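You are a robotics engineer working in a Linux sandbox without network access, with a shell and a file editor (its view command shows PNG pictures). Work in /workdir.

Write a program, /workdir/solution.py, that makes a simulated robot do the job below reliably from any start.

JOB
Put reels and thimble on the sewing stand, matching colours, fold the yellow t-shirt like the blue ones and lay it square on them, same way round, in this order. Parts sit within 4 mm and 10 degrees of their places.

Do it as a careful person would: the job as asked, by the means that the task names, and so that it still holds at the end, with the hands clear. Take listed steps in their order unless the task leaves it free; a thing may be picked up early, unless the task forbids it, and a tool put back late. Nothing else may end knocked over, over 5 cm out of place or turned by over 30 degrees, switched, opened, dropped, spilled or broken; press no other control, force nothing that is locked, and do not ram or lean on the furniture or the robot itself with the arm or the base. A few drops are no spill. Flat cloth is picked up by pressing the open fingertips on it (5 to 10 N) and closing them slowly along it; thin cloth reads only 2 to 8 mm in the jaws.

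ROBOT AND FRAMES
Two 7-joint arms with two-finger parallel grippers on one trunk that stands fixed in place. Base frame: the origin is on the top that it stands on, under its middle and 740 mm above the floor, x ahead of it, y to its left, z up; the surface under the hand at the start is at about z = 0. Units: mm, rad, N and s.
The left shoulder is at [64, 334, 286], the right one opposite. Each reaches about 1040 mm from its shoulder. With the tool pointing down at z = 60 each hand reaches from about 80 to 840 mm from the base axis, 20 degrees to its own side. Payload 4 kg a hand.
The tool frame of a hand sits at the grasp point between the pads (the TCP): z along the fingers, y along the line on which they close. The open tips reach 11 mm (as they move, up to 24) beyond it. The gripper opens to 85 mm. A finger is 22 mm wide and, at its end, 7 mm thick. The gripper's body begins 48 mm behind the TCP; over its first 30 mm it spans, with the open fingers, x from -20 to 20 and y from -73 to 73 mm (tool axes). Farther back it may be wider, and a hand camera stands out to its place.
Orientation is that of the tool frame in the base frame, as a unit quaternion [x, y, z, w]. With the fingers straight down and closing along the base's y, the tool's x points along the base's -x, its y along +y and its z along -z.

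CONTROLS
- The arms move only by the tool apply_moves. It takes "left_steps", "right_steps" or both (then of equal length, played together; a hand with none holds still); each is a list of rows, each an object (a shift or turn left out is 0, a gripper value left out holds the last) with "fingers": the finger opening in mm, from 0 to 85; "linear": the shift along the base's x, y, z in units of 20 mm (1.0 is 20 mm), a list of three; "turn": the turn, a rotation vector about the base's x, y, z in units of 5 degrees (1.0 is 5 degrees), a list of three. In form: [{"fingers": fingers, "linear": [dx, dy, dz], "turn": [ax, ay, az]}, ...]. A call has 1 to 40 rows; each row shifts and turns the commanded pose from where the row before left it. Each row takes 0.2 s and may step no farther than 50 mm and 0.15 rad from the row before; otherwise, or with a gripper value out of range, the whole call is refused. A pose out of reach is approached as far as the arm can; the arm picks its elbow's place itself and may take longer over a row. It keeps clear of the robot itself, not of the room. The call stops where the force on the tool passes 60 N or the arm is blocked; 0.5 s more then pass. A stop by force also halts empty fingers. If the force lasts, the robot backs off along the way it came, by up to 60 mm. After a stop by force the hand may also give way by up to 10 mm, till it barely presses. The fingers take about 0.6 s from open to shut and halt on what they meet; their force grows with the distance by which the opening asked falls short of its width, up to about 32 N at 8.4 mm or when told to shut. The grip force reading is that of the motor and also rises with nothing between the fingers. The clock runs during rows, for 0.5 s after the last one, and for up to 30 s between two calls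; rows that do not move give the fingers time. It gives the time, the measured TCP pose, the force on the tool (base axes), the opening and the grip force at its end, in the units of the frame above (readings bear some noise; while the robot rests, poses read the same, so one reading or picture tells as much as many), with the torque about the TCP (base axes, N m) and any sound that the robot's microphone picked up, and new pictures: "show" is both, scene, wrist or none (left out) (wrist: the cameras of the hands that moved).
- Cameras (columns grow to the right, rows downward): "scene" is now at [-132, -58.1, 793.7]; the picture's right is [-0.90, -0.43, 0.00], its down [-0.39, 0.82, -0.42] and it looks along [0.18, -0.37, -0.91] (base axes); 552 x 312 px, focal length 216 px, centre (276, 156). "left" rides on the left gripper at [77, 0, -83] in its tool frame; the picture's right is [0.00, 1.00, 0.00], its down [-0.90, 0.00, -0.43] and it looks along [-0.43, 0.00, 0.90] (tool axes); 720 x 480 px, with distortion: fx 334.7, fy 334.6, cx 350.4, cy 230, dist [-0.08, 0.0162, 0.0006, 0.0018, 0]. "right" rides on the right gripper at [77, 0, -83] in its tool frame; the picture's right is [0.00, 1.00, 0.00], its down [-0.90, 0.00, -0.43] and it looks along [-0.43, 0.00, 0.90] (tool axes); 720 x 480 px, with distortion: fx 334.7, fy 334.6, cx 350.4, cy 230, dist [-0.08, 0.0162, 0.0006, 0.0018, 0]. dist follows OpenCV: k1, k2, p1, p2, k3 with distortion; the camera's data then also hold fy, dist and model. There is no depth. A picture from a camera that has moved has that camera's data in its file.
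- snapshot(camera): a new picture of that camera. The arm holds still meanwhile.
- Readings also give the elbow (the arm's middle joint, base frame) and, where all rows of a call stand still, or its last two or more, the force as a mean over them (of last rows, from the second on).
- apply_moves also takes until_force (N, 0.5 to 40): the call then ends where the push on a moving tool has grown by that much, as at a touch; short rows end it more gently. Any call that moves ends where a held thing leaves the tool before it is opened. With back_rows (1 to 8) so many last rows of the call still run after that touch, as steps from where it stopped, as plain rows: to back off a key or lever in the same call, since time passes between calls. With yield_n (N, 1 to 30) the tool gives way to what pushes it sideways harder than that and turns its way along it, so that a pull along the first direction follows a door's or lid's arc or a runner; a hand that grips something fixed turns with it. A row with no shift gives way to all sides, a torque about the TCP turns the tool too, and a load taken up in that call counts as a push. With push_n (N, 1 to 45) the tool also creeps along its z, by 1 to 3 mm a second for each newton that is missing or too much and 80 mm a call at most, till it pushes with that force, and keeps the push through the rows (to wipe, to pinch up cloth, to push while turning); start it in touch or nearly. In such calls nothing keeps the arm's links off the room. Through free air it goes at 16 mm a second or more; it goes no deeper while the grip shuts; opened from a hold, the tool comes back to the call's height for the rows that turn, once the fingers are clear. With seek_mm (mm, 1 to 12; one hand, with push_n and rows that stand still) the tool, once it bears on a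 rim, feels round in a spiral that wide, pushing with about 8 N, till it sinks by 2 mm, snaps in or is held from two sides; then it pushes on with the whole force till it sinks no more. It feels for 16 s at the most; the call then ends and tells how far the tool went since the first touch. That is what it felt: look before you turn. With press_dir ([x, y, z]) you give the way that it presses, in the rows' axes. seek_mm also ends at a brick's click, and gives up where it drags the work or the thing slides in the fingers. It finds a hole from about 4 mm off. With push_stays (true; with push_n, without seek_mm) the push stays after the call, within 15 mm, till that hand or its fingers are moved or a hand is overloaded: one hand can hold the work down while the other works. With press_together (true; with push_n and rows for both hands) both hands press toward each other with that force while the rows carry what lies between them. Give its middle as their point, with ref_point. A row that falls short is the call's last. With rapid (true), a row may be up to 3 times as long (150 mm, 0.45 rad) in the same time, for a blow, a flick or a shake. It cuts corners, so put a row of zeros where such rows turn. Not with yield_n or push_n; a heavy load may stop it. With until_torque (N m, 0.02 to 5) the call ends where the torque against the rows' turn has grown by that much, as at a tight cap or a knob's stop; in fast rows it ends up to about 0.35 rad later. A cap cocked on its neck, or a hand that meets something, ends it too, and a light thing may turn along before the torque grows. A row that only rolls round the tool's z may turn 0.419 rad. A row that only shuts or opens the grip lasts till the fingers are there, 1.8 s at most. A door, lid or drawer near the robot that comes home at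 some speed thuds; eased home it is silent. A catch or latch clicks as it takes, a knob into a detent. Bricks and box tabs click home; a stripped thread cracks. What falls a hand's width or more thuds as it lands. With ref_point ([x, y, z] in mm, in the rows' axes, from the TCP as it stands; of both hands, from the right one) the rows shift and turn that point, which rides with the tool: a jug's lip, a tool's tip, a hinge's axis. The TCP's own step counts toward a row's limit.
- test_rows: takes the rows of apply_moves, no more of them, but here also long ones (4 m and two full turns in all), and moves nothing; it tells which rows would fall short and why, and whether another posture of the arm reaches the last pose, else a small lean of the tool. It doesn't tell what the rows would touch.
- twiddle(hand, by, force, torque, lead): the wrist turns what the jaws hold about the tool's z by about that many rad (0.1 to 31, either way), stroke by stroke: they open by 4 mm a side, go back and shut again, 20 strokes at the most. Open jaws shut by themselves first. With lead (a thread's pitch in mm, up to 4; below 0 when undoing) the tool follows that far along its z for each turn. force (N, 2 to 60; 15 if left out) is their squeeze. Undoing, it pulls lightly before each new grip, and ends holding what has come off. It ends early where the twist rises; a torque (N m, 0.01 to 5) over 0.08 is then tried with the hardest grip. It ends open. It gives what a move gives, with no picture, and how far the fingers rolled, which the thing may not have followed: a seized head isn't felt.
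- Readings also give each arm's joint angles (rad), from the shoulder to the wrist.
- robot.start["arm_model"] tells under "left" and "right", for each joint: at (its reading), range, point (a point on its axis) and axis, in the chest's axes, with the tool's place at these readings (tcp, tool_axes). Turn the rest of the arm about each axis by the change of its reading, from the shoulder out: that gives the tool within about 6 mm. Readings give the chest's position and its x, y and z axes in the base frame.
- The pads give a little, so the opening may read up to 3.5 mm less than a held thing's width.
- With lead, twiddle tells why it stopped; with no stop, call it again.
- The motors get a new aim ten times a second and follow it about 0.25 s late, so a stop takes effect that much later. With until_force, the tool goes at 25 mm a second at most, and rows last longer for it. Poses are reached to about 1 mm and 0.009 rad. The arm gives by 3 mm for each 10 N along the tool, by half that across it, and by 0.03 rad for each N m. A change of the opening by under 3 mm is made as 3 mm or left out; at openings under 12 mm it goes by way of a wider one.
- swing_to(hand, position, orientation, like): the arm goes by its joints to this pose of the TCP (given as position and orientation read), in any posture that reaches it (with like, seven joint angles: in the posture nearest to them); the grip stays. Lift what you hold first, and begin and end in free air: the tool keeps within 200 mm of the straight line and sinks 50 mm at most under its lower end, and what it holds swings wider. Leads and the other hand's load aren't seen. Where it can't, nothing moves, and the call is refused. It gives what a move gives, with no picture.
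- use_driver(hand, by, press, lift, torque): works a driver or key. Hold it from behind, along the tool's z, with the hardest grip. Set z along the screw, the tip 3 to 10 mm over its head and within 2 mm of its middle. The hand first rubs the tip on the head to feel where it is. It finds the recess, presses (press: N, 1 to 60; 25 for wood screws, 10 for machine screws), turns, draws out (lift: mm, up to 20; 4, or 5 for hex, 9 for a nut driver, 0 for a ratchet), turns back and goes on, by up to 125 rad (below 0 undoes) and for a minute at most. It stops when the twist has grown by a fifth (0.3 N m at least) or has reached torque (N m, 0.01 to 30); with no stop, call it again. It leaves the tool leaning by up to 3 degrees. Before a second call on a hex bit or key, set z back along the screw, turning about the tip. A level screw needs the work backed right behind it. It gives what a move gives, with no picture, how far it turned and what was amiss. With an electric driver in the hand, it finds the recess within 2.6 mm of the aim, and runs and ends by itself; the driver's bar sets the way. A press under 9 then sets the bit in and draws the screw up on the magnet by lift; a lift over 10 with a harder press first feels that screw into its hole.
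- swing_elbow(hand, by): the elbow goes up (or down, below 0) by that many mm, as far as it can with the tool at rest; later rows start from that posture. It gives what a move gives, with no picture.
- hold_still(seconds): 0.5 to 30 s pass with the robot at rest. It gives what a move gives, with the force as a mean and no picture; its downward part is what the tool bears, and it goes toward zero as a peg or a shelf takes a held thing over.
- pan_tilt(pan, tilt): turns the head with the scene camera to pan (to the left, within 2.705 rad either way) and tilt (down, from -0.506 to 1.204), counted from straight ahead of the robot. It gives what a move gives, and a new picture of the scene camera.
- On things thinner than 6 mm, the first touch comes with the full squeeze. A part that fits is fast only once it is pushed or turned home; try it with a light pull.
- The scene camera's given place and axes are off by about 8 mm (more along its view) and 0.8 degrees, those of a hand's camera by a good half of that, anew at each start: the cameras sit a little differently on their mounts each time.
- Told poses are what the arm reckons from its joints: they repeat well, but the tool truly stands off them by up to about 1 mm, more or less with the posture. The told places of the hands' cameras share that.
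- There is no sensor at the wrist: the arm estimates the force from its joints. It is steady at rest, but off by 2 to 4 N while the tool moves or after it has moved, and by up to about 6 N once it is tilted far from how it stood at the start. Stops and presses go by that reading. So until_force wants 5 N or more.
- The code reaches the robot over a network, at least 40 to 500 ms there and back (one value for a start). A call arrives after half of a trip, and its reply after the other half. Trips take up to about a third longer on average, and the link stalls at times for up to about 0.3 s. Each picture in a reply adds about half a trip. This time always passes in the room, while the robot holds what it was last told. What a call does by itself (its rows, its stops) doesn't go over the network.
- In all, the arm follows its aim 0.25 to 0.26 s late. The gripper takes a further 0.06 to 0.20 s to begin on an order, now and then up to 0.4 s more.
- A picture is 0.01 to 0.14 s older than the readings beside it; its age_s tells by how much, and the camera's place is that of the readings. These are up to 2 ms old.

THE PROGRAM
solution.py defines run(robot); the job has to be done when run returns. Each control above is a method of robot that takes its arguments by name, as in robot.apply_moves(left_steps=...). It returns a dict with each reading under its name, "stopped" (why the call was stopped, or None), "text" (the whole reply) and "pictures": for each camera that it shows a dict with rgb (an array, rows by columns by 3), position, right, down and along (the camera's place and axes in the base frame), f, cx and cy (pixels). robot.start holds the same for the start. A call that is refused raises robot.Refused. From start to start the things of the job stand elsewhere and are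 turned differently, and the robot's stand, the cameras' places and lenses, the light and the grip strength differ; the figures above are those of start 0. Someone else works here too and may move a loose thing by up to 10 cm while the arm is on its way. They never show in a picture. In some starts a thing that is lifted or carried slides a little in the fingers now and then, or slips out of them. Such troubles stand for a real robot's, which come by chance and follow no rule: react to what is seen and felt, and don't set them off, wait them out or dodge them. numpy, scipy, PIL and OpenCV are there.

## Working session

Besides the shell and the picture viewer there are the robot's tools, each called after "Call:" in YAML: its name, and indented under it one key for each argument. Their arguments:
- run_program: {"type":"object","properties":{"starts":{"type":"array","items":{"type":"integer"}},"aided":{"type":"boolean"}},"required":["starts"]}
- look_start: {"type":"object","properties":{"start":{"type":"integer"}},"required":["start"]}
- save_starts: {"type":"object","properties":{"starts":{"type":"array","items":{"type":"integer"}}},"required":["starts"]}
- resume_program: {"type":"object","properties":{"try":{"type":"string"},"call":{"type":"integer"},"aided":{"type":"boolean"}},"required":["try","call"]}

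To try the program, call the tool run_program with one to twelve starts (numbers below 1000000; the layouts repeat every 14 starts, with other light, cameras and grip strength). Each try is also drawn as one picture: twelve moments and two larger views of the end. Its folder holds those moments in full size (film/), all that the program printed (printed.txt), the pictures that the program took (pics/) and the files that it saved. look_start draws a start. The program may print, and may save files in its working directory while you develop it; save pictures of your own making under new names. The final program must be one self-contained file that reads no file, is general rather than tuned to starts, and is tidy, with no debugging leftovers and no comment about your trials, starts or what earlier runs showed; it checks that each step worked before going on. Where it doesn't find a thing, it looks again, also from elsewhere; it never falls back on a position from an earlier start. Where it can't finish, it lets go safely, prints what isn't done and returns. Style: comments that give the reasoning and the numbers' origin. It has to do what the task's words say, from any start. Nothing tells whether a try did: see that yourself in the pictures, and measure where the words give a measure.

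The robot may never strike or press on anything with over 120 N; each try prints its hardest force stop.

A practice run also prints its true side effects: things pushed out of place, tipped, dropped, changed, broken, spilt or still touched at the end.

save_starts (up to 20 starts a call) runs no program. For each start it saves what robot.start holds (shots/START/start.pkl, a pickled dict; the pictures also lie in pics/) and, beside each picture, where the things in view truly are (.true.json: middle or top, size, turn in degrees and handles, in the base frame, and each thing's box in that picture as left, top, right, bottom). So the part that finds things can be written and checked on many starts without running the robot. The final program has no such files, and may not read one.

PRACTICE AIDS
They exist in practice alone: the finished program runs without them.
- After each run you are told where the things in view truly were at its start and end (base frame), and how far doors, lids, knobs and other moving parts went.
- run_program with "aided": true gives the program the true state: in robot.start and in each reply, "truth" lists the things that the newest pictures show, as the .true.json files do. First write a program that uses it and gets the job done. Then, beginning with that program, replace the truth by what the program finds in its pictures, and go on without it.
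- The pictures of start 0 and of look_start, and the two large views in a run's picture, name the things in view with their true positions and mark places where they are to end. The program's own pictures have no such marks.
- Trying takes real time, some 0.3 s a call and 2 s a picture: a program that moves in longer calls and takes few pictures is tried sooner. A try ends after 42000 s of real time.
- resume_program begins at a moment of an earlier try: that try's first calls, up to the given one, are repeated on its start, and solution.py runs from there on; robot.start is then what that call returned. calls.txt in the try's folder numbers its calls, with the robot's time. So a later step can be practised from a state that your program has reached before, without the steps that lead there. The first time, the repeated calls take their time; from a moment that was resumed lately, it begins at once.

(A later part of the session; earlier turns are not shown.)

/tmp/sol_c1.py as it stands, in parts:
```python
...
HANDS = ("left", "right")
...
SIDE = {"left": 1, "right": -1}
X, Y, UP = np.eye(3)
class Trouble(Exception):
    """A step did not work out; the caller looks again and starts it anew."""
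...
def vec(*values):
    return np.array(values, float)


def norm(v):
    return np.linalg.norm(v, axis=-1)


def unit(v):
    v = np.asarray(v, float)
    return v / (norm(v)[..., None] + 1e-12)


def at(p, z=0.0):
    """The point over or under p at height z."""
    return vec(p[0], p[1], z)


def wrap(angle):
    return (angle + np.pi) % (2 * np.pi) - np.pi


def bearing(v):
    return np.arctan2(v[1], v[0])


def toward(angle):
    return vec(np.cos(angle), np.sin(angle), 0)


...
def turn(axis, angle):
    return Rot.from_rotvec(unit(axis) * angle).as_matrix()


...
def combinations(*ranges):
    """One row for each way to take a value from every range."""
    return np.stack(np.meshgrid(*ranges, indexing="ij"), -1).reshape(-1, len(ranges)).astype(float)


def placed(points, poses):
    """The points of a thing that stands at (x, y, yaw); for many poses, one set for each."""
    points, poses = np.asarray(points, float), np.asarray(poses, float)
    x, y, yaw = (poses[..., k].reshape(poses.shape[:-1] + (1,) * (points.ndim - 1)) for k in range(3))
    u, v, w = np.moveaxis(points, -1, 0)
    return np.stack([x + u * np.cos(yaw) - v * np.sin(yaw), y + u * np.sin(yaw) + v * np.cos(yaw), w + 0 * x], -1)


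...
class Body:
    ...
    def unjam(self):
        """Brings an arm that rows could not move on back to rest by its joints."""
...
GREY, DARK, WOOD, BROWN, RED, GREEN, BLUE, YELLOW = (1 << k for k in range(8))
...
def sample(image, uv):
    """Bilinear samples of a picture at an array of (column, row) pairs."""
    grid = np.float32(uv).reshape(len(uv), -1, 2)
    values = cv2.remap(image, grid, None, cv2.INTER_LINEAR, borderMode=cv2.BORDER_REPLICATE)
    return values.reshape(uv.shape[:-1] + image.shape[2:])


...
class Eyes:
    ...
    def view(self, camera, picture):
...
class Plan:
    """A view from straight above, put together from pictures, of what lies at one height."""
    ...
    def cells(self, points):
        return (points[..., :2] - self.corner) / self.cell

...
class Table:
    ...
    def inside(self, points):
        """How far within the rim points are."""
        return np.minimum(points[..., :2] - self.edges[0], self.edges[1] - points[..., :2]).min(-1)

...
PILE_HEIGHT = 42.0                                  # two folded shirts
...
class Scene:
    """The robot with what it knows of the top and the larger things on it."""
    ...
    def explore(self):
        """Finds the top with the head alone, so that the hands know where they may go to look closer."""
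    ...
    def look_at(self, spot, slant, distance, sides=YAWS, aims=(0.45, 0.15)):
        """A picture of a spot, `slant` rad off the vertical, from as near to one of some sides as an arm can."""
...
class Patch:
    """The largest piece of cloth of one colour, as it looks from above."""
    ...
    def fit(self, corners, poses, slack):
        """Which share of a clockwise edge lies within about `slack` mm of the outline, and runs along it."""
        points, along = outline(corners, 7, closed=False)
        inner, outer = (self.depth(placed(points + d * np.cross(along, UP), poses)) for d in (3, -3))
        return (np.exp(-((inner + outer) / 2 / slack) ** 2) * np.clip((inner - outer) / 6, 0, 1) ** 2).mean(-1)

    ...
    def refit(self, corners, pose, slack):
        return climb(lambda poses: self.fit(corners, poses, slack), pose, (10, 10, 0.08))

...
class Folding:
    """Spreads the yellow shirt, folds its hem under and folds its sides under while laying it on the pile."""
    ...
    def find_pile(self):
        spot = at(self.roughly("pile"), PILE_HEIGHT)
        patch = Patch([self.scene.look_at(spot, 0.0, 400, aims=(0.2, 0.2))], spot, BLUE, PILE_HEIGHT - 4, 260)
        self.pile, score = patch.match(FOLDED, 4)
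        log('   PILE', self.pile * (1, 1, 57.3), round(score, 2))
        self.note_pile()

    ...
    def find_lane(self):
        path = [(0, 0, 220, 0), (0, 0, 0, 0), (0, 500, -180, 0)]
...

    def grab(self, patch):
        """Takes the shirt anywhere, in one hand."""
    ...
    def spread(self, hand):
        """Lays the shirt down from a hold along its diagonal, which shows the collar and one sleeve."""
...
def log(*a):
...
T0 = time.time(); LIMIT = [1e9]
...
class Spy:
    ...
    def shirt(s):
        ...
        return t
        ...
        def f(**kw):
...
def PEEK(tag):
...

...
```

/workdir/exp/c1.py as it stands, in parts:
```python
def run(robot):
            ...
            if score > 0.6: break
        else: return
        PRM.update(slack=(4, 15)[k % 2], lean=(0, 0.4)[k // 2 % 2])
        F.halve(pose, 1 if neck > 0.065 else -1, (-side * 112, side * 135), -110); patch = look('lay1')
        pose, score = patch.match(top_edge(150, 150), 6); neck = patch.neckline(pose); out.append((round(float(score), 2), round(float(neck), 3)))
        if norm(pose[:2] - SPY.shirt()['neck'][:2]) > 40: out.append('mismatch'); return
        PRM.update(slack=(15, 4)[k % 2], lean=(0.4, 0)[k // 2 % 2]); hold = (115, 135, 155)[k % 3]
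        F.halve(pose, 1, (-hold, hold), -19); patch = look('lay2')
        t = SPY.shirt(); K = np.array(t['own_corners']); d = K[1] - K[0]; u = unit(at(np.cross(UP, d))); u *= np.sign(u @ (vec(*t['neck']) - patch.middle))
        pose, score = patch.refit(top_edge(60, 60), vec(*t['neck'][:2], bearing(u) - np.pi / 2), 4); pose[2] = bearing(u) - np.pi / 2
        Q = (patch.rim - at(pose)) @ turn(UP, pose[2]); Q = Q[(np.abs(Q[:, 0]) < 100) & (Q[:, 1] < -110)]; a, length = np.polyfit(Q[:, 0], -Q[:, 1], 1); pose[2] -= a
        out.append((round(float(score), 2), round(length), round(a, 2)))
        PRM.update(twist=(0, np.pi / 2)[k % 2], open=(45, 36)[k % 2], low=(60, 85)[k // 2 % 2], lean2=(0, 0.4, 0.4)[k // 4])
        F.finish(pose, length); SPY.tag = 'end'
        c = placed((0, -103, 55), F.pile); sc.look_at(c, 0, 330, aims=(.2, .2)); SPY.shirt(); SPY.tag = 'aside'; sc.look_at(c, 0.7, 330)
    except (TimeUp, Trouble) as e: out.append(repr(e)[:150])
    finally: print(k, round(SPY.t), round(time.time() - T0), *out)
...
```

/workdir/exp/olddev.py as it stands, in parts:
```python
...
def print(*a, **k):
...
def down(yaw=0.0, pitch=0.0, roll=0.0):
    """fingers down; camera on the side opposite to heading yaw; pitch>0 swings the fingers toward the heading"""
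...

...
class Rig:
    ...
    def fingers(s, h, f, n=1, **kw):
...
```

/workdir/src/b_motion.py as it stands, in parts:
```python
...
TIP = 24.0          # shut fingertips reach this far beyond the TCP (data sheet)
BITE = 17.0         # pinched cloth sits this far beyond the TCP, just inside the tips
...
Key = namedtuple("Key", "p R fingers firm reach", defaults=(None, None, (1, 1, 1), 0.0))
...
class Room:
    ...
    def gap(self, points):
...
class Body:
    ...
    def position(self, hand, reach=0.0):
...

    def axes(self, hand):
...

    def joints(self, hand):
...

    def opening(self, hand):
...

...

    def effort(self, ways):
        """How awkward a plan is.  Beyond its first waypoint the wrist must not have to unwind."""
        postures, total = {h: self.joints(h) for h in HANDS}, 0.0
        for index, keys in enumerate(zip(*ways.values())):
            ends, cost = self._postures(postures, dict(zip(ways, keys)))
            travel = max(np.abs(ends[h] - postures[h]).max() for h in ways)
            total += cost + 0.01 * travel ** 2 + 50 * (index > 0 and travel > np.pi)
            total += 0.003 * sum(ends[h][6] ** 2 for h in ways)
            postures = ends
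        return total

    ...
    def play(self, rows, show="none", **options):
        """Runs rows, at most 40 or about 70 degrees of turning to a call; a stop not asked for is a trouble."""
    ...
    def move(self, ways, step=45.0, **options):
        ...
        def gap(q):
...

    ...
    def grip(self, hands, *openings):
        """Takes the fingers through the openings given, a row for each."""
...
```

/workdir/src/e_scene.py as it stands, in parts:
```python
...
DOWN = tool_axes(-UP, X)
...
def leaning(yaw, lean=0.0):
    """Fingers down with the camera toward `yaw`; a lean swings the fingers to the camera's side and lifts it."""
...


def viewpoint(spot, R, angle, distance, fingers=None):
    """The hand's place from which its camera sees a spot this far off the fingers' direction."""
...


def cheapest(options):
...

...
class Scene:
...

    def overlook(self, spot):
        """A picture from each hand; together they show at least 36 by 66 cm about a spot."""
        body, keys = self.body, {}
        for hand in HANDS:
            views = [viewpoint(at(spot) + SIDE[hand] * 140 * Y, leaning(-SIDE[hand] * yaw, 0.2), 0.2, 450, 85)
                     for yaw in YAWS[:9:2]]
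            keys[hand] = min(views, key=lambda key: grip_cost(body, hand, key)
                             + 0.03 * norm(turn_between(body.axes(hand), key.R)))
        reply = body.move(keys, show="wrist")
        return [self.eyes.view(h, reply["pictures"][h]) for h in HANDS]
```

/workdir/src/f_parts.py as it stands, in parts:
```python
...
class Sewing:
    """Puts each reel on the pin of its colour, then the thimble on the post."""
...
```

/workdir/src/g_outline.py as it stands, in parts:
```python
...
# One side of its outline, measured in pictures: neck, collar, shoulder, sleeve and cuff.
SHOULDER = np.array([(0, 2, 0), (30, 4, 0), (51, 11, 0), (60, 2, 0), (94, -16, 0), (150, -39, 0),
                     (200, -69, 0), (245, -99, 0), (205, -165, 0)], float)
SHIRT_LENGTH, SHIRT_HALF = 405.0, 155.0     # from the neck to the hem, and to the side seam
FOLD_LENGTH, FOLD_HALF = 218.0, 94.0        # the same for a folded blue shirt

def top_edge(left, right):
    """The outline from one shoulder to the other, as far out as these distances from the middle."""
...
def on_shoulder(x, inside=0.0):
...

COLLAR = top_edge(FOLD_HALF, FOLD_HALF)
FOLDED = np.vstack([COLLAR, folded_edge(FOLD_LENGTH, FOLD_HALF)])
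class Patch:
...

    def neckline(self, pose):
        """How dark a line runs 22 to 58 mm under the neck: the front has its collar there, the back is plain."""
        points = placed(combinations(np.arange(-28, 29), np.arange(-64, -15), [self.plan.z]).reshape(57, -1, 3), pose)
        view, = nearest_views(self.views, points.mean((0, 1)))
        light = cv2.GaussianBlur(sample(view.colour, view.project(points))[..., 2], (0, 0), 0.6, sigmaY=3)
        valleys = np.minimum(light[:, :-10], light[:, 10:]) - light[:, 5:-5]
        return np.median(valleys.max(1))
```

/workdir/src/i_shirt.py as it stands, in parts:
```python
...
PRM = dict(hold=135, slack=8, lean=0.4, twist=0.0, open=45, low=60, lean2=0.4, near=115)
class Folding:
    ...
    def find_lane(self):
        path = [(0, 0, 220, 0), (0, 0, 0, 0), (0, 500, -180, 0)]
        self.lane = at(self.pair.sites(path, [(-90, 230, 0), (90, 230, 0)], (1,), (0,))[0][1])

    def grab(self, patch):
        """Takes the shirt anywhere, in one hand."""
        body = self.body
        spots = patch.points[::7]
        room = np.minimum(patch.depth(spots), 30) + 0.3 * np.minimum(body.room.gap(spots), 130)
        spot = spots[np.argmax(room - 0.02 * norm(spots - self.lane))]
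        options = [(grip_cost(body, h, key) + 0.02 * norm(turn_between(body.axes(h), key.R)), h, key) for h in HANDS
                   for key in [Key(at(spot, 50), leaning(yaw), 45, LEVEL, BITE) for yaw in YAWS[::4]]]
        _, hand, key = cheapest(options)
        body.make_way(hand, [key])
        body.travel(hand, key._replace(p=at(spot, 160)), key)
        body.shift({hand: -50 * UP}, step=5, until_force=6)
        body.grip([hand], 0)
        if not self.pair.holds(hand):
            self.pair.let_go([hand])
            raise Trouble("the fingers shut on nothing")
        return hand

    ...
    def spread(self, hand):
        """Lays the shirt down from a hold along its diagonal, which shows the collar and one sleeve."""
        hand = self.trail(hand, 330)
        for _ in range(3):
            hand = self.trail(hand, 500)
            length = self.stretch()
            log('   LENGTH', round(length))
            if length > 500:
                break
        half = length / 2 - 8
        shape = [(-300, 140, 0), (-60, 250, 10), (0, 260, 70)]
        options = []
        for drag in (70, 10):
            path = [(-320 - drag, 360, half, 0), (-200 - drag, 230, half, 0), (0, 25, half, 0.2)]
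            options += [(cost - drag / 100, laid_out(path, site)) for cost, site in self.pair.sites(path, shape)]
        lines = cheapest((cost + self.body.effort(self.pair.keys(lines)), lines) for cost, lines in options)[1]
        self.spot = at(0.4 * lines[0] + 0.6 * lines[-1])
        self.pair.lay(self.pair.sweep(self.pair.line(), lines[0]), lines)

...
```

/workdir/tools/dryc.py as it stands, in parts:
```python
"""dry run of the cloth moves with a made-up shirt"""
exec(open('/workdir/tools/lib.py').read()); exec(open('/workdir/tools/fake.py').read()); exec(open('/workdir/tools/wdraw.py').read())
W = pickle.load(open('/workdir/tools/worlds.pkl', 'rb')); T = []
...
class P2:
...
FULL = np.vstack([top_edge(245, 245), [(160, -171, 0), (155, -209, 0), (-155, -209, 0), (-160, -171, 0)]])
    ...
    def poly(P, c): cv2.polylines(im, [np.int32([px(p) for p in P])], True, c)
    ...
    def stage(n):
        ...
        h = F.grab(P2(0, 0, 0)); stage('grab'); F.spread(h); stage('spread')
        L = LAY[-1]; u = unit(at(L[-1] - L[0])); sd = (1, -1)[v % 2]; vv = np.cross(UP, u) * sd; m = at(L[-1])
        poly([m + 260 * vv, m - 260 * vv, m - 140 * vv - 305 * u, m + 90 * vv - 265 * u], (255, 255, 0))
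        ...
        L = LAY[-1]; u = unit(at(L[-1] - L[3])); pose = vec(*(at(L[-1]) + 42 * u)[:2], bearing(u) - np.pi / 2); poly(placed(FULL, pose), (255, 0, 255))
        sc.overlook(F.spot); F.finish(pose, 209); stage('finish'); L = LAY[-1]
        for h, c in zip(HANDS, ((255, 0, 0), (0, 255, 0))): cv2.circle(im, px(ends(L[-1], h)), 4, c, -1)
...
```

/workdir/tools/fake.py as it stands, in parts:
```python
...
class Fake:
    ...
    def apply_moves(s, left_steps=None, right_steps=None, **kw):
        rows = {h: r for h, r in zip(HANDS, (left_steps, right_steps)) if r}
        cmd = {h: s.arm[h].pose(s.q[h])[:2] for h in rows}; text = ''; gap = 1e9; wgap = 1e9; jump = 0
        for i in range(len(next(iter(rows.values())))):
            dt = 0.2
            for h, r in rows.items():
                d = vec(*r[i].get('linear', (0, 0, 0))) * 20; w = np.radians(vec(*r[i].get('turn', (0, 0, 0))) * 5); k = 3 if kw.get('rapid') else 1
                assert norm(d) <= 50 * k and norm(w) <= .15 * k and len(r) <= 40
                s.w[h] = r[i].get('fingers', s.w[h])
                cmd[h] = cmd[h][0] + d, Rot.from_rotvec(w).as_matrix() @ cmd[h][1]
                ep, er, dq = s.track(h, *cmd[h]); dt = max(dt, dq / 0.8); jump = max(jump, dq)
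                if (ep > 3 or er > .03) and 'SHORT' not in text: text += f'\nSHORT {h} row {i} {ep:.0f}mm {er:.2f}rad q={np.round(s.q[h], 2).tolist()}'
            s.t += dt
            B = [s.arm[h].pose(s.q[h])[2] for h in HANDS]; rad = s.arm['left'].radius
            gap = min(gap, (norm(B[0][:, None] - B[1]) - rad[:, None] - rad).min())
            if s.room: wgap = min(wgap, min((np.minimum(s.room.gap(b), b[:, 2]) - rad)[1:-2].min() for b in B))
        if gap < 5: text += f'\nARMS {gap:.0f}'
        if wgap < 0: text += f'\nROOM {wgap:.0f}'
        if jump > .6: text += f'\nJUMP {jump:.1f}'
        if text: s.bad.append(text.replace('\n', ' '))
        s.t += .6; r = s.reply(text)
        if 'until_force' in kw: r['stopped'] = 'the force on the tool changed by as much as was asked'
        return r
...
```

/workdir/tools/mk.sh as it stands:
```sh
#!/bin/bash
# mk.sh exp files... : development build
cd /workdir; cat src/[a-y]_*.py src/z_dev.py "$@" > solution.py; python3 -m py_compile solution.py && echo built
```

View /workdir/pics/m.png

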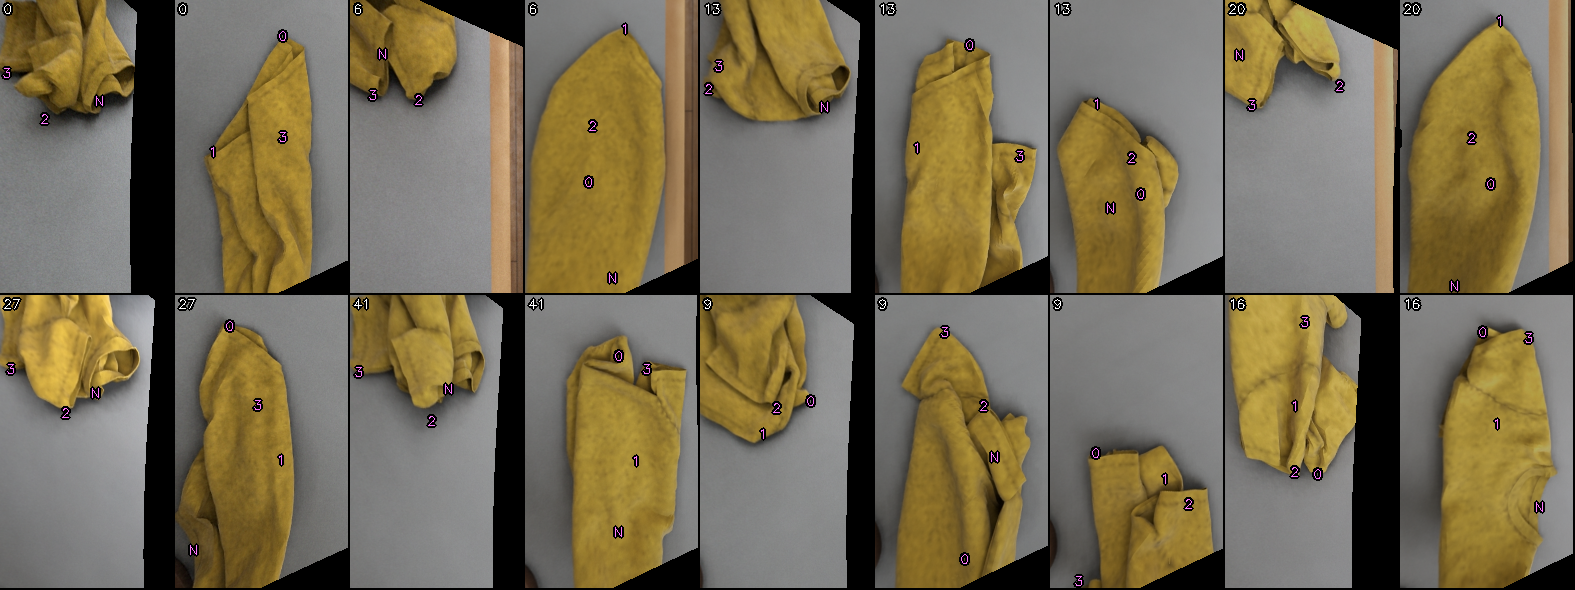

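```bash
cd /workdir && mkdir -p old && cp -r src old/src_015 && cat > src/h_pair.py <<'E'


# ---------------------------------------------------------------- cloth in two hands

# Both hands, as the ends of a line: they are `half` mm to either side of (x, y, z) and face along
# `angle`, with the fingertips trailing by `lean` and the left hand `rise` mm above the middle.
Line = namedtuple("Line", "x y z angle half lean rise", defaults=(0, 0))
LEVEL = (25, 1, 3)      # firmness that keeps both fingertips equally high
LOOSE = (1, 1, 3)


def ends(lines, hand):
    x, y, z, angle, half, _, rise = np.moveaxis(np.asarray(lines, float), -1, 0)
    return np.stack([x, y, z], -1) + SIDE[hand] * np.stack([-half * np.sin(angle), half * np.cos(angle), rise], -1)


def line_through(left, right, trailing=np.zeros(3)):
    across = (left - right) / 2
    angle = wrap(bearing(across) - np.pi / 2)
    return Line(*(left + right) / 2, angle, norm(across[:2]), -trailing @ toward(angle), across[2])


def laid_out(lines, poses):
    """Lines that are given in a shirt's frame, for the shirt at one pose or at many."""
    lines, poses = np.asarray(lines, float), np.asarray(poses, float)
    result = lines + np.zeros(poses.shape[:-1] + (1, 1))
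    result[..., :3], result[..., 3] = placed(lines[:, :3], poses), wrap(lines[:, 3] + poses[..., 2:])
    return result


class Pair:
    """Pinches cloth and carries it in both hands."""

    def __init__(self, scene):
        self.body, self.table = scene.body, scene.table
        self.yaws = dict.fromkeys(HANDS, 0.0)   # where each hand's camera is, counted from the line's angle

    def line(self):
        return line_through(*(self.body.position(h, BITE) for h in HANDS))

    def holds(self, hand):
        return 0.6 < self.body.opening(hand) < 22

    def keys(self, lines, yaws=None, fingers=None, firm=LOOSE):
        return {h: [Key(ends(line, h), turn(UP, line[3]) @ turn(Y, line[5]) @ leaning(yaw), fingers, firm, BITE)
                    for line in lines] for h, yaw in (yaws or self.yaws).items()}

    def sweep(self, first, last):
        """Lines from one to another, bowed out so that hands and hanging cloth pass in front of mast and feet."""
        first, last = vec(*first), vec(*last)
        count = int(max(abs(last[3] - first[3]) / 0.5, norm(last[:2] - first[:2]) / 110)) + 1
        lines, posts = np.linspace(first, last, count + 1)[1:], np.array(self.body.room.fixed)[:, :2]
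        for line in lines[:-1]:
            while norm(np.linspace(ends(line, "left"), ends(line, "right"), 7)[:, None, :2] - posts).min() < 190:
                line[0] += 10
        return list(lines)

    # ---- planning

    def awkward(self, lines):
        """A quick measure of how hard some lines are to reach, good enough to rank thousands of sites."""
        cost = (np.maximum(np.abs(lines[..., 3]) - 1.3, 0) / 0.5) ** 4  # beyond a right angle the arms cross
        for hand, arm in self.body.arm.items():
            points = ends(lines, hand)
            near, far = norm(points[..., :2] - arm.shoulder[:2]), norm(points + 150 * UP - arm.shoulder)
            cost += (np.maximum(290 - near, 0) / 120) ** 4 + (np.maximum(far - 700, 0) / 230) ** 4
            cost += (np.maximum(80 - self.body.room.gap(points + 90 * UP), 0) / 30) ** 2
            cost += (np.maximum(150 - points[..., 0], 0) / 30) ** 2  # in front of mast and feet
        return cost.sum(-1)

    def sites(self, path, shape):
        """The two best places at which to lay cloth along a path, as (cost, lines).  The rows of `shape` give,
        for some y of the shirt's frame, the cloth's half width and how little an overlap matters there, in mm."""
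        along, halves, spares = np.transpose(shape)
        cloth = np.array([(s * np.interp(y, along, halves), y, 0) for s in np.linspace(-1, 1, 9)
                          for y in np.linspace(along[0], along[-1], 6)])
        floor = Plan([], self.table.middle, 900, cell=10.0, z=10.0)
        free = np.float32(np.minimum(self.body.room.gap(floor.points), self.table.inside(floor.points) + self.table.RIM))
        poses = self.table.spots(15, np.linspace(-0.7, 0.7, 9) - path[-1].angle, margin=-10)
        poses = poses[poses[:, 0] > 100]
        gaps = sample(free, floor.cells(placed(cloth, poses))) + np.interp(cloth[:, 1], along, spares)
        costs = ((np.maximum(20 - gaps, 0) / 15) ** 2 + (np.maximum(80 - gaps, 0) / 200) ** 2).sum(1)
        roomy = costs < costs.min() + 30
        lines = laid_out(path, poses[roomy])
        costs = costs[roomy] + self.awkward(lines)
        return [(costs[k], lines[k]) for k in np.argsort(costs)[:2]]

    def route(self, take, middle, start):
        """Lines that peel cloth up toward its middle and carry it, hanging, to where its laying starts."""
        take, start = Line(*take), Line(*start)
        x, y = (middle[:2] + take[:2]) / 2
        top = start._replace(x=max(x, take.x), y=y, z=start.z + 25, angle=take.angle)
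        return [take._replace(x=x, y=y, z=take.z + 130, half=start.half), top, *self.sweep(top, start)]

    def choose(self, options, middle, twist):
        """The easiest of some (cost, line to pinch, lines to lay); the fingers close at `twist` to the line."""
        options = sorted(((cost + self.awkward(take[None]) + 0.3 * abs(take[3] - lay[0][3]), take, lay)
                          for cost, take, lay in options), key=lambda option: option[0])
        plans = []
        for cost, take, lay in options:
            lines = [take, *self.route(take, middle, lay[0])[::-2][::-1], lay[len(lay) // 2], lay[-1]]
            for yaws in combinations(*[(twist, twist - np.pi)] * 2):
                bound, yaws = cheapest(plans)[0] - cost if plans else np.inf, dict(zip(HANDS, yaws))
                plans.append((cost + self.body.effort(self.keys(lines, yaws), bound), yaws, take, lay))
            log('   OPTION', round(cost, 2), np.array([p[0] for p in plans[-4:]]), take, lay[-1])
        _, self.yaws, take, lay = cheapest(plans)
        return Line(*take), lay

    # ---- moving

    def pinch(self, grips):
        """Sets the open fingertips on cloth that lies at each key's height, and shuts them."""
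        body = self.body
        body.move({h: [key._replace(p=key.p + z * UP) for z in (110, 40)] for h, key in grips.items()})
        rows = {}
        for h, key in grips.items():
            # The lowest corner of the shut fingers is to graze what lies under the cloth.
            depth = body.position(h, TIP - 0.5)[2] - 11 * abs(body.axes(h)[2, 0]) - key.p[2]
            steps = [(-0.4 * depth, key.fingers)] * 2 + [(-0.1 * depth, key.fingers)] * 2 + [(0.05, key.fingers)]
            steps += [(0.05, 0)] * 5 + [(5, 0)] * 2
            rows[h] = [{"linear": [0, 0, float(rise) / 20], "fingers": fingers} for rise, fingers in steps]
        body.play(rows)
        if not all(self.holds(h) for h in grips):
            self.let_go(grips)
            raise Trouble("the fingers shut on nothing")

    def take(self, line, opening):
        """Pinches with both hands at the ends of a line."""
        here, grips = self.line(), {h: keys[0] for h, keys in self.keys([line], fingers=opening, firm=LEVEL).items()}
        way = self.sweep(here._replace(half=max(here.half, 150)), line._replace(z=line.z + 200, half=max(line.half, 150)))
        self.body.move({h: [key._replace(p=ends(over, h), firm=LOOSE) for over in way[len(way) // 2 - 1:]]
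                        for h, key in grips.items()})
        self.pinch(grips)

    def lay(self, route, lines):
        """Carries the cloth along a route and lays it down."""
        self.body.move(self.keys(route))
        PEEK('hang')
        self.body.move(self.keys(lines[1:]), step=28)
        PEEK('laid')
        self.let_go(HANDS)

    def let_go(self, hands, opening=30):
        self.body.grip(hands, opening)
        self.body.move({h: Key(self.body.position(h, -50) + 30 * UP) for h in hands}, step=28)
E
python3 - <<'E'
import re
p='/workdir/src/b_motion.py'; s=open(p).read()
s=s.replace('''    def effort(self, ways):
        """How awkward a plan is.  Beyond its first waypoint the wrist must not have to unwind."""
        postures, total = {h: self.joints(h) for h in HANDS}, 0.0
        for index, keys in enumerate(zip(*ways.values())):
''','''    def effort(self, ways, bound=np.inf):
        """How awkward a plan is, up to a bound.  Beyond its first waypoint the wrist must not have to unwind."""
        postures, total = {h: self.joints(h) for h in HANDS}, 0.0
        for index, keys in enumerate(zip(*ways.values())):
            if total > bound:
                break
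''')
open(p,'w').write(s)
p='/workdir/src/e_scene.py'; s=open(p).read()
s=s[:s.index('    def overlook')]+'''    def overlook(self, spot):
        """A picture from each hand; together they show 36 by 100 cm about a spot, clear of the fingers."""
        reply = self.body.move({h: viewpoint(at(spot) + SIDE[h] * 140 * Y, DOWN, 0.2, 470, 85) for h in HANDS}, show="wrist")
        return [self.eyes.view(h, reply["pictures"][h]) for h in HANDS]
'''
open(p,'w').write(s)
p='/workdir/src/g_outline.py'; s=open(p).read()
s=s.replace('FOLD_LENGTH, FOLD_HALF = 218.0, 94.0 ','FOLD_LENGTH, FOLD_HALF = 201.0, 89.0 ').replace('COLLAR = top_edge(FOLD_HALF, FOLD_HALF)','COLLAR = top_edge(FOLD_HALF, FOLD_HALF)').replace('(94, -16, 0)','(89, -13, 0)')
s=s.replace('''    def neckline(''','''    def shoulder(self, pose, side):
        """How far from the middle one shoulder makes the outline, and how far out there is cloth on its line."""
        xs = np.arange(65, 250, 5)
        depth = self.depth(placed([on_shoulder(side * x) for x in xs], pose))
        return [xs[np.argmax(np.append(ended[:-1], True))] for ended in (np.abs(depth) > 7, depth < -7)]

    def neckline(''')
open(p,'w').write(s)
p='/workdir/src/i_shirt.py'; s=open(p).read()
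s=s.replace('''        path = [(0, 0, 220, 0), (0, 0, 0, 0), (0, 500, -180, 0)]
        self.lane = at(self.pair.sites(path, [(-90, 230, 0), (90, 230, 0)], (1,), (0,))[0][1])
''','''        """The middle of a strip of the top, along y, on which either hand can trail the shirt."""
        poses = self.scene.table.spots(20, margin=60)
        strip = placed(combinations((-90, 0, 90), np.linspace(-230, 230, 7), [30]), poses)
        gaps = np.minimum(self.body.room.gap(strip), self.scene.table.inside(strip))
        reach = self.pair.awkward(laid_out([Line(0, 0, 0, 0, 220), Line(0, 0, 0, 0, 0), Line(0, 0, 500, 0, -180)], poses))
        self.lane = poses[np.argmin(reach + ((np.maximum(50 - gaps, 0) / 50) ** 2).sum(1))]
''').replace('until_force=6)\n        body.grip','until_force=12)\n        body.grip')
s=s[:s.index('            if length > 500')]+'''            if length > 485:
                break
        half, options = length / 2 - 12, []
        for height in (25, 65, 105):
            # The shirt is drawn toward the robot.  Where the top is narrow, its last part is let down in a heap.
            path = [Line(0, y, z, -np.pi / 2, half) for y, z in ((-390, 360), (-270, 230), (0, height), (0, 24))]
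            shape = [(height - 310, 140, 15), (-60, 240, 10), (10, 250, 10)]
            options += [(cost + height / 20, lines) for cost, lines in self.pair.sites(path, shape)]
        lines = cheapest((cost + self.body.effort(self.pair.keys(lines)), lines) for cost, lines in options)[1]
        log('   DIAG', [round(o[0], 1) for o in options], lines[-2])
        self.spot = at(0.35 * lines[0] + 0.65 * lines[-1])
        self.pair.lay(self.pair.sweep(self.pair.line(), lines[0]), lines)

    # ---- folding

    def halve(self, pose, face, reaches, hem):
        """Hangs the shirt from its shoulders and lays it down hem first, then back over the hem, front up."""
        fold = (hem - SHIRT_LENGTH + 6) / 2

        def way(x, y, _):
            hang, flap, loose = SHIRT_LENGTH + y, y - fold, x - np.sign(x) * PRM['slack']
            return np.array([(loose, hem + 40 + PRM['drag'], hang + 30), (loose, hem - 40 + PRM['drag'], hang - 28), (loose, hem - 150, hang - 82),
                             (loose, fold - 3, flap + 12), (loose, y - flap / 2, 0.75 * flap), (x - np.sign(x), y, 20)]) * (face, 1, 1)

        shape, options = [(fold, 165, 0), (-120, 215, 10), (-35, 170, 0), (15, 100, 0)], []
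        for order in (1, -1):
            spots = [on_shoulder(x, 8) for x in reaches[::order]]
            take = laid_out([line_through(*spots)], pose)[0]
            path = [line_through(*points) for points in zip(*(way(*spot) for spot in spots))]
            options += [(cost, take, lines) for cost, lines in self.pair.sites(path, shape)]
        self.fold(pose, options, np.pi / 2, 30)

    def finish(self, pose, length):
        """Lifts the halved shirt along the line of one side fold and lays it on the pile, both sides under."""
        half, options = FOLD_HALF + PRM['half'], []
        ys = vec(on_shoulder(half, 14)[1], 14 - length)
        target = vec(*placed((0, (length - FOLD_LENGTH) / 2, 0), self.pile)[:2], self.pile[2])
        way = [(70, 370, 0), (-35, 250, 0), (-half - 3, 2 * half + 4, 0), (-40, 135, 0), *PRM['end'], (half, 22, 1)]
        for side, order in combinations((1, -1), (1, -1)):
            def line(x, z, lean):
                return line_through(*(vec(side * x, y, z) for y in ys[::int(order)]), -side * lean * PRM['lean'] * X)

            lines = laid_out([line(x, PILE_HEIGHT + z, lean) for x, z, lean in way], target)
            lines[:-1, 4] -= 2
            options.append((self.pair.awkward(lines), laid_out([line(half, 0, 0)], pose)[0], lines))
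        self.fold(pose, options, PRM['twist'], PRM['open'])

    def fold(self, pose, options, twist, opening):
        middle = placed((0, -110, 0), pose)
        take, lines = self.pair.choose(options, middle, twist)
        self.pair.take(take, opening)
        self.spot = at(lines[2] + lines[-1]) / 2
        self.pair.lay(self.pair.route(take, middle, lines[0]), lines)
'''
s=re.sub(r'PRM = dict.*','PRM = dict(slack=4, drag=0, lean=0.4, twist=np.pi / 2, open=36, half=0, end=[(20, 78, 0.5), (60, 52, 1)])',s)
open(p,'w').write(s)
p='/workdir/tools/dryc.py'; s=open(p).read()
s=s[:s.index("        L = LAY[-1]; u = unit(at(L[-1] - L[0]))")]+'''        L = LAY[-1]; u = unit(at(L[-1] - L[0])); sd = (1, -1)[v % 2]; vv = np.cross(UP, u) * sd; m = at(L[-1]); cut = 0.8 * (L[-2][2] - 25)
        poly([m + 255 * vv, m - 255 * vv, m - 110 * vv - (280 - cut) * u, m + 90 * vv - (220 - cut) * u], (255, 255, 0))
        pose = vec(*(m - (175 - cut) * u + 150 * vv)[:2], bearing(-0.69 * u + 0.72 * vv) - np.pi / 2)
        for name, face, reaches, hem, col in (('lay1', (1, -1)[v // 2], (sd * 170, -sd * 120), -85, (0, 255, 255)), ('lay2', 1, (-125, 125), -17, (255, 0, 255))):
            sc.overlook(F.spot); F.halve(pose, face, reaches, hem); stage(name)
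            L = LAY[-1]; u = unit(at(L[-1] - L[3])); pose = vec(*(at(L[-1]) + 42 * u)[:2], bearing(u) - np.pi / 2); poly(placed(FULL, pose), col)
'''+s[s.index("        sc.overlook(F.spot); F.finish"):]
open(p,'w').write(s)
E
(timeout 550 python3 tools/dryc.py 0:0 1:1 2:2 3:3 4:0 5:1 7:2 8:3 11:0 11:3 12:1 13:2 2>&1 | cut -c1-420)
```

```text
0:0  grab 13;  spread 55;  lay1 91;  lay2 115;  finish 164  ROOM -24  JUMP 0.9; cpu 11
1:1  grab 13;  spread 59;  lay1 80;  lay2 100;  finish 136  JUMP 1.3  ROOM -66  ROOM -66  ROOM -54; cpu 9
2:2  grab 12;  spread 52  ROOM -13  ROOM -13  ROOM -13;  lay1 82;  lay2 104;  finish 141  ROOM -2  ROOM -4; cpu 10
3:3  grab 18;  spread 56  ROOM -13  ROOM -13  ROOM -7;  lay1 78;  lay2 101;  finish 135; cpu 9
4:0  grab 18;  spread 56  ROOM -24  ROOM -24  ROOM -19;  lay1 83  ROOM -28;  lay2 104;  finish 141  JUMP 0.6  ROOM -62  ROOM -50; cpu 9
5:1  grab 16;  spread 54;  lay1 90  ARMS 0;  lay2 115  ROOM -15;  finish 158  ARMS 1  ARMS -0  ARMS -25; cpu 10
7:2  grab 15;  spread 56;  lay1 77;  lay2 99;  finish 160  ARMS 1 JUMP 0.6  ARMS -22  ARMS -26  ARMS 3  ARMS 3  ARMS 3; cpu 10
8:3  grab 13;  spread 51;  lay1 75;  lay2 103  ARMS -2;  finish 145  ROOM -8  ROOM -0; cpu 10
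11:0  grab 16;  spread 57;  lay1 90  ROOM -28  ROOM -9;  lay2 114;  finish 166  JUMP 1.4  ROOM -45  ROOM -45  ROOM -39; cpu 12
11:3  grab 16;  spread 57;  lay1 79;  lay2 103  ROOM -1;  finish 138  ROOM -6; cpu 10
12:1  grab 13;  spread 53;  lay1 74;  lay2 94;  finish 138  JUMP 1.3; cpu 12
13:2  grab 12;  spread 50;  lay1 82;  lay2 109;  finish 144; cpu 9
```

View /workdir/pics/m.png

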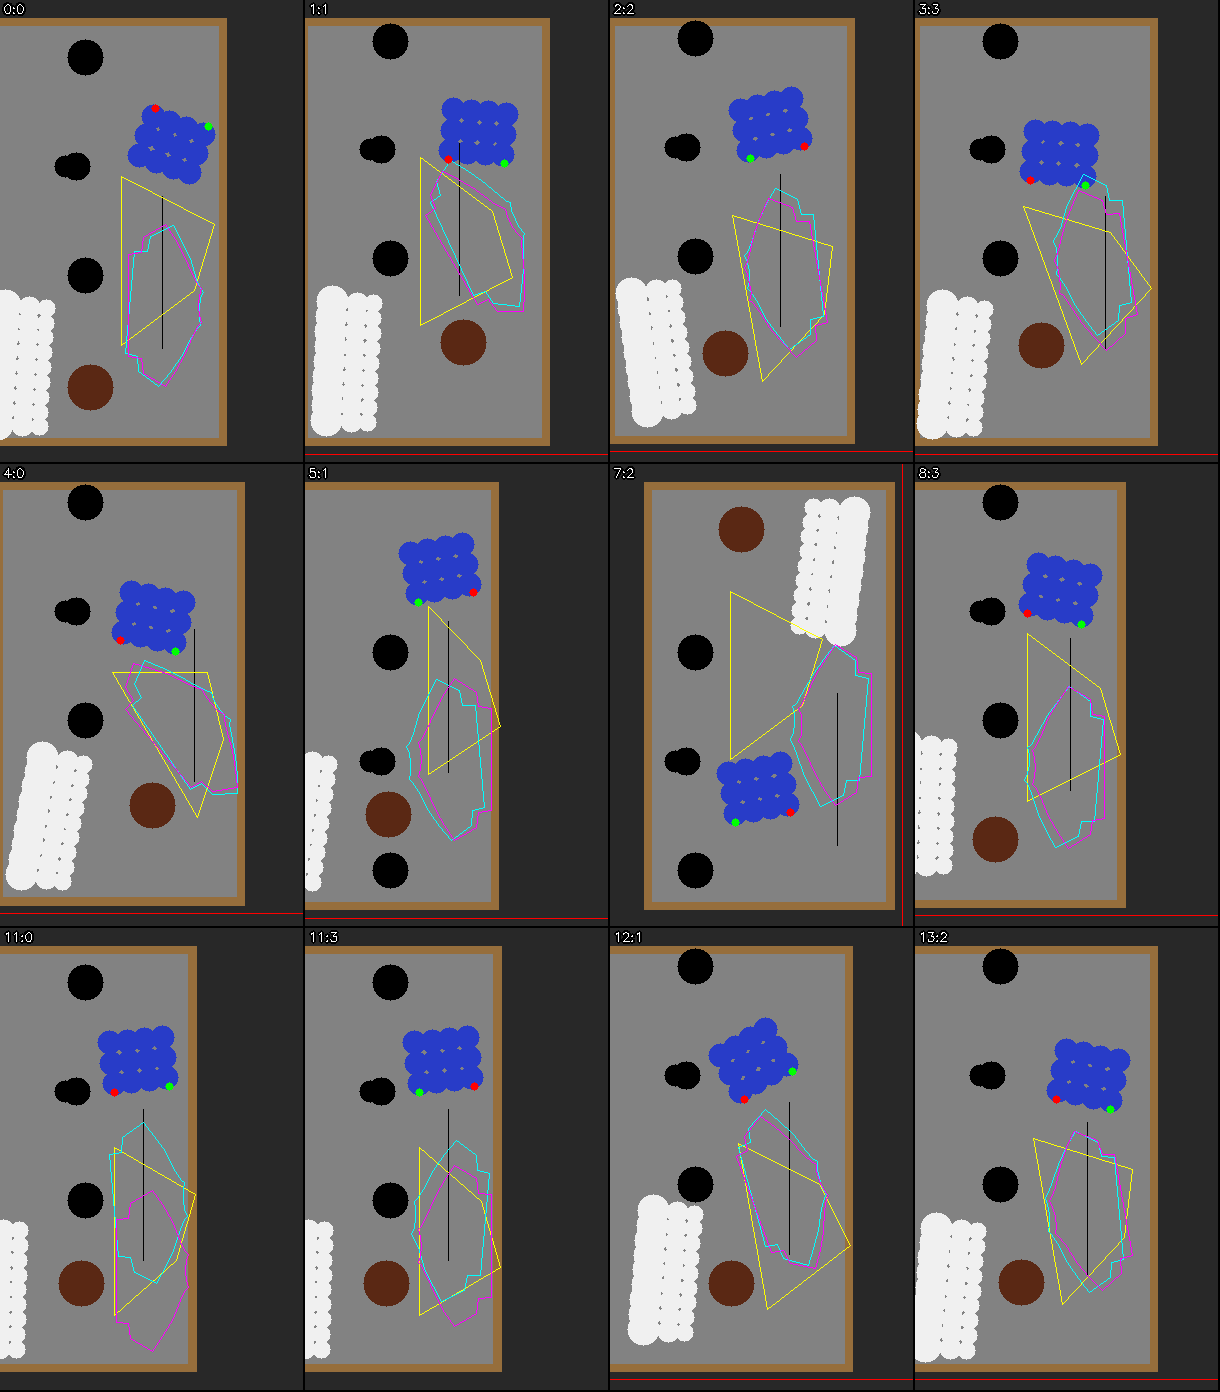

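```bash
cd /workdir && python3 - <<'E'
p='/workdir/tools/fake.py'; s=open(p).read()
s=s.replace('''            gap = min(gap, (norm(B[0][:, None] - B[1]) - rad[:, None] - rad).min())
            if s.room: wgap = min(wgap, min((np.minimum(s.room.gap(b), b[:, 2]) - rad)[1:-2].min() for b in B))
''','''            G = norm(B[0][:, None] - B[1]) - rad[:, None] - rad
            if G.min() < gap: gap = G.min(); gw = '%d/%d' % np.unravel_index(G.argmin(), G.shape)
            for h, b in zip(HANDS, B) if s.room else ():
                G = (np.minimum(s.room.gap(b), b[:, 2]) - rad)[1:-2]
                if G.min() < wgap: wgap = G.min(); ww = f'{h[0]}{G.argmin() + 1}@' + ','.join(str(int(a)) for a in b[G.argmin() + 1])
''').replace("ARMS {gap:.0f}'","ARMS {gap:.0f} {gw}'").replace("ROOM {wgap:.0f}'","ROOM {wgap:.0f} {ww}'").replace('gap < 5','gap < 0')
open(p,'w').write(s)
E
(timeout 550 python3 tools/dryc.py 0:0 2:2 4:0 5:1 7:2 11:0 2>&1 | cut -c1-520) & LOG=1 python3 tools/dryc.py 1:1 > /tmp/o.txt; wait; tail -22 /tmp/o.txt | cut -c1-200
```

```text
0:0  grab 13;  spread 55;  lay1 91;  lay2 115;  finish 164  ROOM -24 l2@49,31,387  JUMP 0.9; cpu 16
2:2  grab 12;  spread 52  ROOM -13 l3@77,16,566  ROOM -13 l3@77,16,565  ROOM -13 l3@75,28,578;  lay1 82;  lay2 104;  finish 141  ROOM -2 l2@77,24,359  ROOM -4 l2@76,20,343; cpu 9
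4:0  grab 18;  spread 56  ROOM -24 l3@62,28,580  ROOM -24 l3@62,28,580  ROOM -19 l3@60,42,593;  lay1 83  ROOM -28 r13@328,-594,86;  lay2 104;  finish 141  JUMP 0.6  ROOM -62 l4@16,-8,533  ROOM -50 l3@-16,40,581; cpu 8
5:1  grab 16;  spread 54;  lay1 90;  lay2 115  ROOM -15 r3@47,-61,610;  finish 158  ARMS -0 1/15  ARMS -25 1/6; cpu 10
7:2  grab 15;  spread 56;  lay1 77;  lay2 99;  finish 160  JUMP 0.6  ARMS -22 3/6  ARMS -26 3/6; cpu 10
11:0  grab 16;  spread 57;  lay1 90  ROOM -28 r13@101,-615,86  ROOM -9 r13@108,-620,104;  lay2 114;  finish 166  JUMP 1.4  ROOM -45 l3@18,43,591  ROOM -45 l3@18,43,591  ROOM -39 l3@23,48,596; cpu 12
apply lay 12 93 [380,-115,415] [1.0,0.6,0.1,0.6,-0.0,1.9,0.1] [502,-324,415] [-0.2,0.3,-0.3,1.1,0.1,1.7,-1.1] 
apply lay 23 98 [327,-142,36] [1.1,0.8,0.0,1.5,-0.0,0.8,0.0] [452,-357,37] [-0.2,0.6,-0.1,2.0,0.2,0.5,-1.1] 
apply let_go 1 99 [327,-142,36] [1.1,0.8,0.0,1.5,-0.0,0.8,0.0] [452,-357,37] [-0.2,0.6,-0.1,2.0,0.2,0.5,-1.1] 
apply let_go 3 100 [327,-142,116] [1.1,0.7,0.0,1.4,-0.0,1.0,0.0] [452,-357,116] [-0.2,0.5,-0.2,2.0,0.1,0.7,-1.1] 
  lay2 100;apply overlook 9 103 [349,-142,377] [1.1,0.6,0.3,0.8,-0.2,1.8,-0.9] [349,-422,377] [-0.6,0.3,-0.4,1.4,0.1,1.8,0.2] 
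   OPTION 0.93 [57.7 56.4 10.5  7.6] [ 375.  -361.3    0.    -1.    84.     0.     0. ] [336.3 142.   64.    1.5  84.    0.4   0. ]
   OPTION 1.82 [55.7 55.6  8.5  6.9] [ 285.7 -207.3    0.    -1.    84.     0.     0. ] [321.9 -35.4  64.    1.5  84.   -0.4   0. ]
   OPTION 9.25 [9.3 9.3 9.3 9.3] [ 285.7 -207.3    0.     2.1   84.     0.     0. ] [321.9 -35.4  64.   -1.7  84.    0.4   0. ]
   OPTION 9.27 [9.3 9.3 9.3 9.3] [ 375.  -361.3    0.     2.1   84.     0.     0. ] [336.3 142.   64.   -1.7  84.   -0.4   0. ]
apply take 14 106 [369,-125,341] [0.9,0.6,-0.1,0.9,0.0,1.6,0.8] [304,-406,340] [-0.4,0.2,-0.2,1.6,0.1,1.8,-1.5] 
apply take 13 109 [415,-132,216] [0.8,0.7,-0.2,1.1,0.2,1.3,1.6] [165,-280,213] [0.1,0.2,-0.2,2.2,-0.0,1.4,-3.0] 
apply pinch 6 111 [366,-160,54] [0.5,1.1,-0.5,1.2,-0.2,1.1,1.9] [217,-246,56] [0.5,0.5,0.0,2.4,0.0,0.5,-3.1] 
apply pinch 12 114 [366,-160,36] [0.5,1.1,-0.5,1.2,-0.2,1.0,1.9] [217,-246,35] [0.5,0.6,0.0,2.4,0.0,0.4,-3.1] 
swing lay 0 115 [366,-160,36] [0.7,1.0,0.0,1.2,-0.6,1.1,2.2] [217,-246,35] [0.5,0.6,0.0,2.4,0.0,0.4,-3.1] 
apply lay 14 119 [377,-199,321] [1.2,0.5,0.3,1.1,-0.2,1.2,1.9] [245,-293,318] [-0.2,0.1,0.1,1.9,-0.3,1.7,-2.2] 
apply lay 14 124 [313,-69,443] [1.3,0.4,0.6,0.9,-0.2,1.9,0.7] [321,-235,441] [-0.9,0.4,-1.4,1.4,-0.0,1.9,-2.1]  JUMP 1.3
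swing lay 0 125 [313,-69,443] [1.3,0.4,0.6,0.9,-0.2,1.9,0.7] [321,-235,441] [0.0,0.2,0.0,1.4,-0.3,2.0,-1.7] 
apply lay 14 129 [236,-12,427] [1.9,0.3,0.8,1.3,0.2,1.7,-1.0] [405,-23,428] [0.5,0.4,-0.4,1.0,0.2,1.8,-0.9] 
apply lay 20 134 [233,-34,79] [1.8,0.8,0.6,1.7,-0.1,1.0,-1.1] [405,-48,79] [0.0,0.7,-0.6,2.1,0.1,0.3,-0.6]  ROOM -66 l3@-4,26,570
apply let_go 1 134 [233,-34,79] [1.8,0.8,0.6,1.7,-0.1,1.0,-1.1] [405,-48,79] [0.0,0.7,-0.6,2.1,0.1,0.3,-0.6]  ROOM -66 l3@-4,26,570
apply let_go 3 136 [219,-52,153] [1.8,0.7,0.7,1.6,-0.0,1.2,-1.1] [403,-68,155] [-0.2,0.5,-0.8,2.0,0.0,0.5,-0.6]  ROOM -54 l3@-6,38,581
  finish 136  JUMP 1.3  ROOM -66 l3@-4,26,570  ROOM -66 l3@-4,26,570  ROOM -54 l3@-6,38,581; cpu 14
```

```bash
cd /workdir && cat > exp/c2.py <<'E'

def run(robot):
    global EYES
    LIMIT[0] = 4600
    n = int(os.getcwd().split('start')[-1]); k = STARTS.index(n)
    sc = Scene(Spy(robot)); b = sc.body; EYES = sc.eyes
    sw = Sewing(sc, sc.explore()); out = [sw.run()]
    b.room.things['stand'] = [(*sw.stand.middle[:2], 72, 80)]
    F = Folding(sc)
    def look(tag):
        SPY.tag = tag; p = F.look(); SPY.tag = ''; SPY.shirt(); return p
    def collar(tag):
        patch = look(tag); t = SPY.shirt(); N = vec(*t['neck'])
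        poses = np.array([(*N[:2], a) for a in np.arange(0, 6.28, .1)]); T = top_edge(89, 89)
        pose, score = max((patch.refit(T, p, 5) for p in poses[np.argsort(-patch.fit(T, poses, 14))[:4]]), key=lambda f: f[1])
        SPY.tag = 'close'; c = placed((0, -50, 0), pose); v = sc.look_at(c, 0, 290, [pose[2] + np.pi / 2], (.2, .2)); SPY.tag = ''
        far = patch.neckline(pose); patch = Patch(patch.views + [v], patch.middle, YELLOW); pose, score = patch.refit(T, pose, 5)
        K = (np.array(t['own_corners']) - at(pose)) @ turn(UP, pose[2]); face = 1 if K[3, 0] < K[2, 0] else -1
        sides = [patch.shoulder(pose, s) for s in (-1, 1)]
        log('   MATCH', pose, round(score, 2), 'face', face, round(far, 3), round(patch.neckline(pose), 3), np.array(sides).tolist()); out.append(f'{tag}:{score:.2f},{face},{sides[0][0]},{sides[1][0]}')
        return patch, pose, score, face, sides
    try:
        SPY.tag = 'pile'; F.find_pile(); patch = look('heap'); F.find_lane(); stage = 'heap'; lays = 0
        while True:
          try:
            if stage == 'heap':
                F.spread(F.grab(patch)); stage = 'diag'; lays = 0
            patch, pose, score, face, sides = collar(stage)
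            if score < 0.35: stage = 'heap'; continue
            if stage == 'lay2': break
            hold = (115, 130, 145)[k % 3]; clean = min(s[0] for s in sides)
            if lays and (clean >= 125 or lays > 1):
                hold = max(min(hold, clean - 12), 100); PRM.update(slack=(1, 5)[k % 2], drag=(0, 50)[k // 2 % 2])
                F.halve(pose, face, (-hold, hold), -17); stage = 'lay2'
            else:
                PRM.update(slack=(5, 1)[k % 2], drag=(50, 0)[k // 2 % 2])
                F.halve(pose, face, [s * (120 if c >= 145 else min(e - 12, 180)) for s, (c, e) in zip((-1, 1), sides)], -85); stage = 'lay1'
            lays += 1
          except Trouble as e:
            out.append(str(e)[:70]); log('   TROUBLE', e); F.pair.let_go(HANDS); b.unjam(); patch = look('after')
            if len(out) > 12: return
        Q = (patch.rim - at(pose)) @ turn(UP, pose[2]); Q = Q[(np.abs(Q[:, 0]) < 100) & (Q[:, 1] < -110)]; a, length = np.polyfit(Q[:, 0], -Q[:, 1], 1); pose[2] -= a
        out.append((round(length), round(float(a), 2)))
        PRM.update(twist=0 if k % 4 == 3 else np.pi / 2, open=45 if k % 4 == 3 else 36, lean=(0.4, 0, 0.4)[k // 4], end=([(20, 78, .5), (60, 52, 1)], [(20, 105, .5), (62, 70, 1)])[k % 2])
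        F.finish(pose, length); SPY.tag = 'end'
        c = placed((0, -95, 55), F.pile); sc.look_at(c, 0, 330, aims=(.2, .2)); SPY.shirt(); SPY.tag = 'aside'
        for a in (-1.0, 1.2): sc.look_at(c, 0.8, 300, [a])
    except (TimeUp, Trouble) as e: out.append(repr(e)[:150])
    finally: print(k, round(SPY.t), round(time.time() - T0), *out)
STARTS = [6, 9, 13, 2, 12, 3, 20, 23, 27, 16, 26, 8]
E
tools/mk.sh exp/c2.py; grep -n "things\[" src/f_parts.py
```

```text
built
65:        self.body.room.things["sewing"] = things
```

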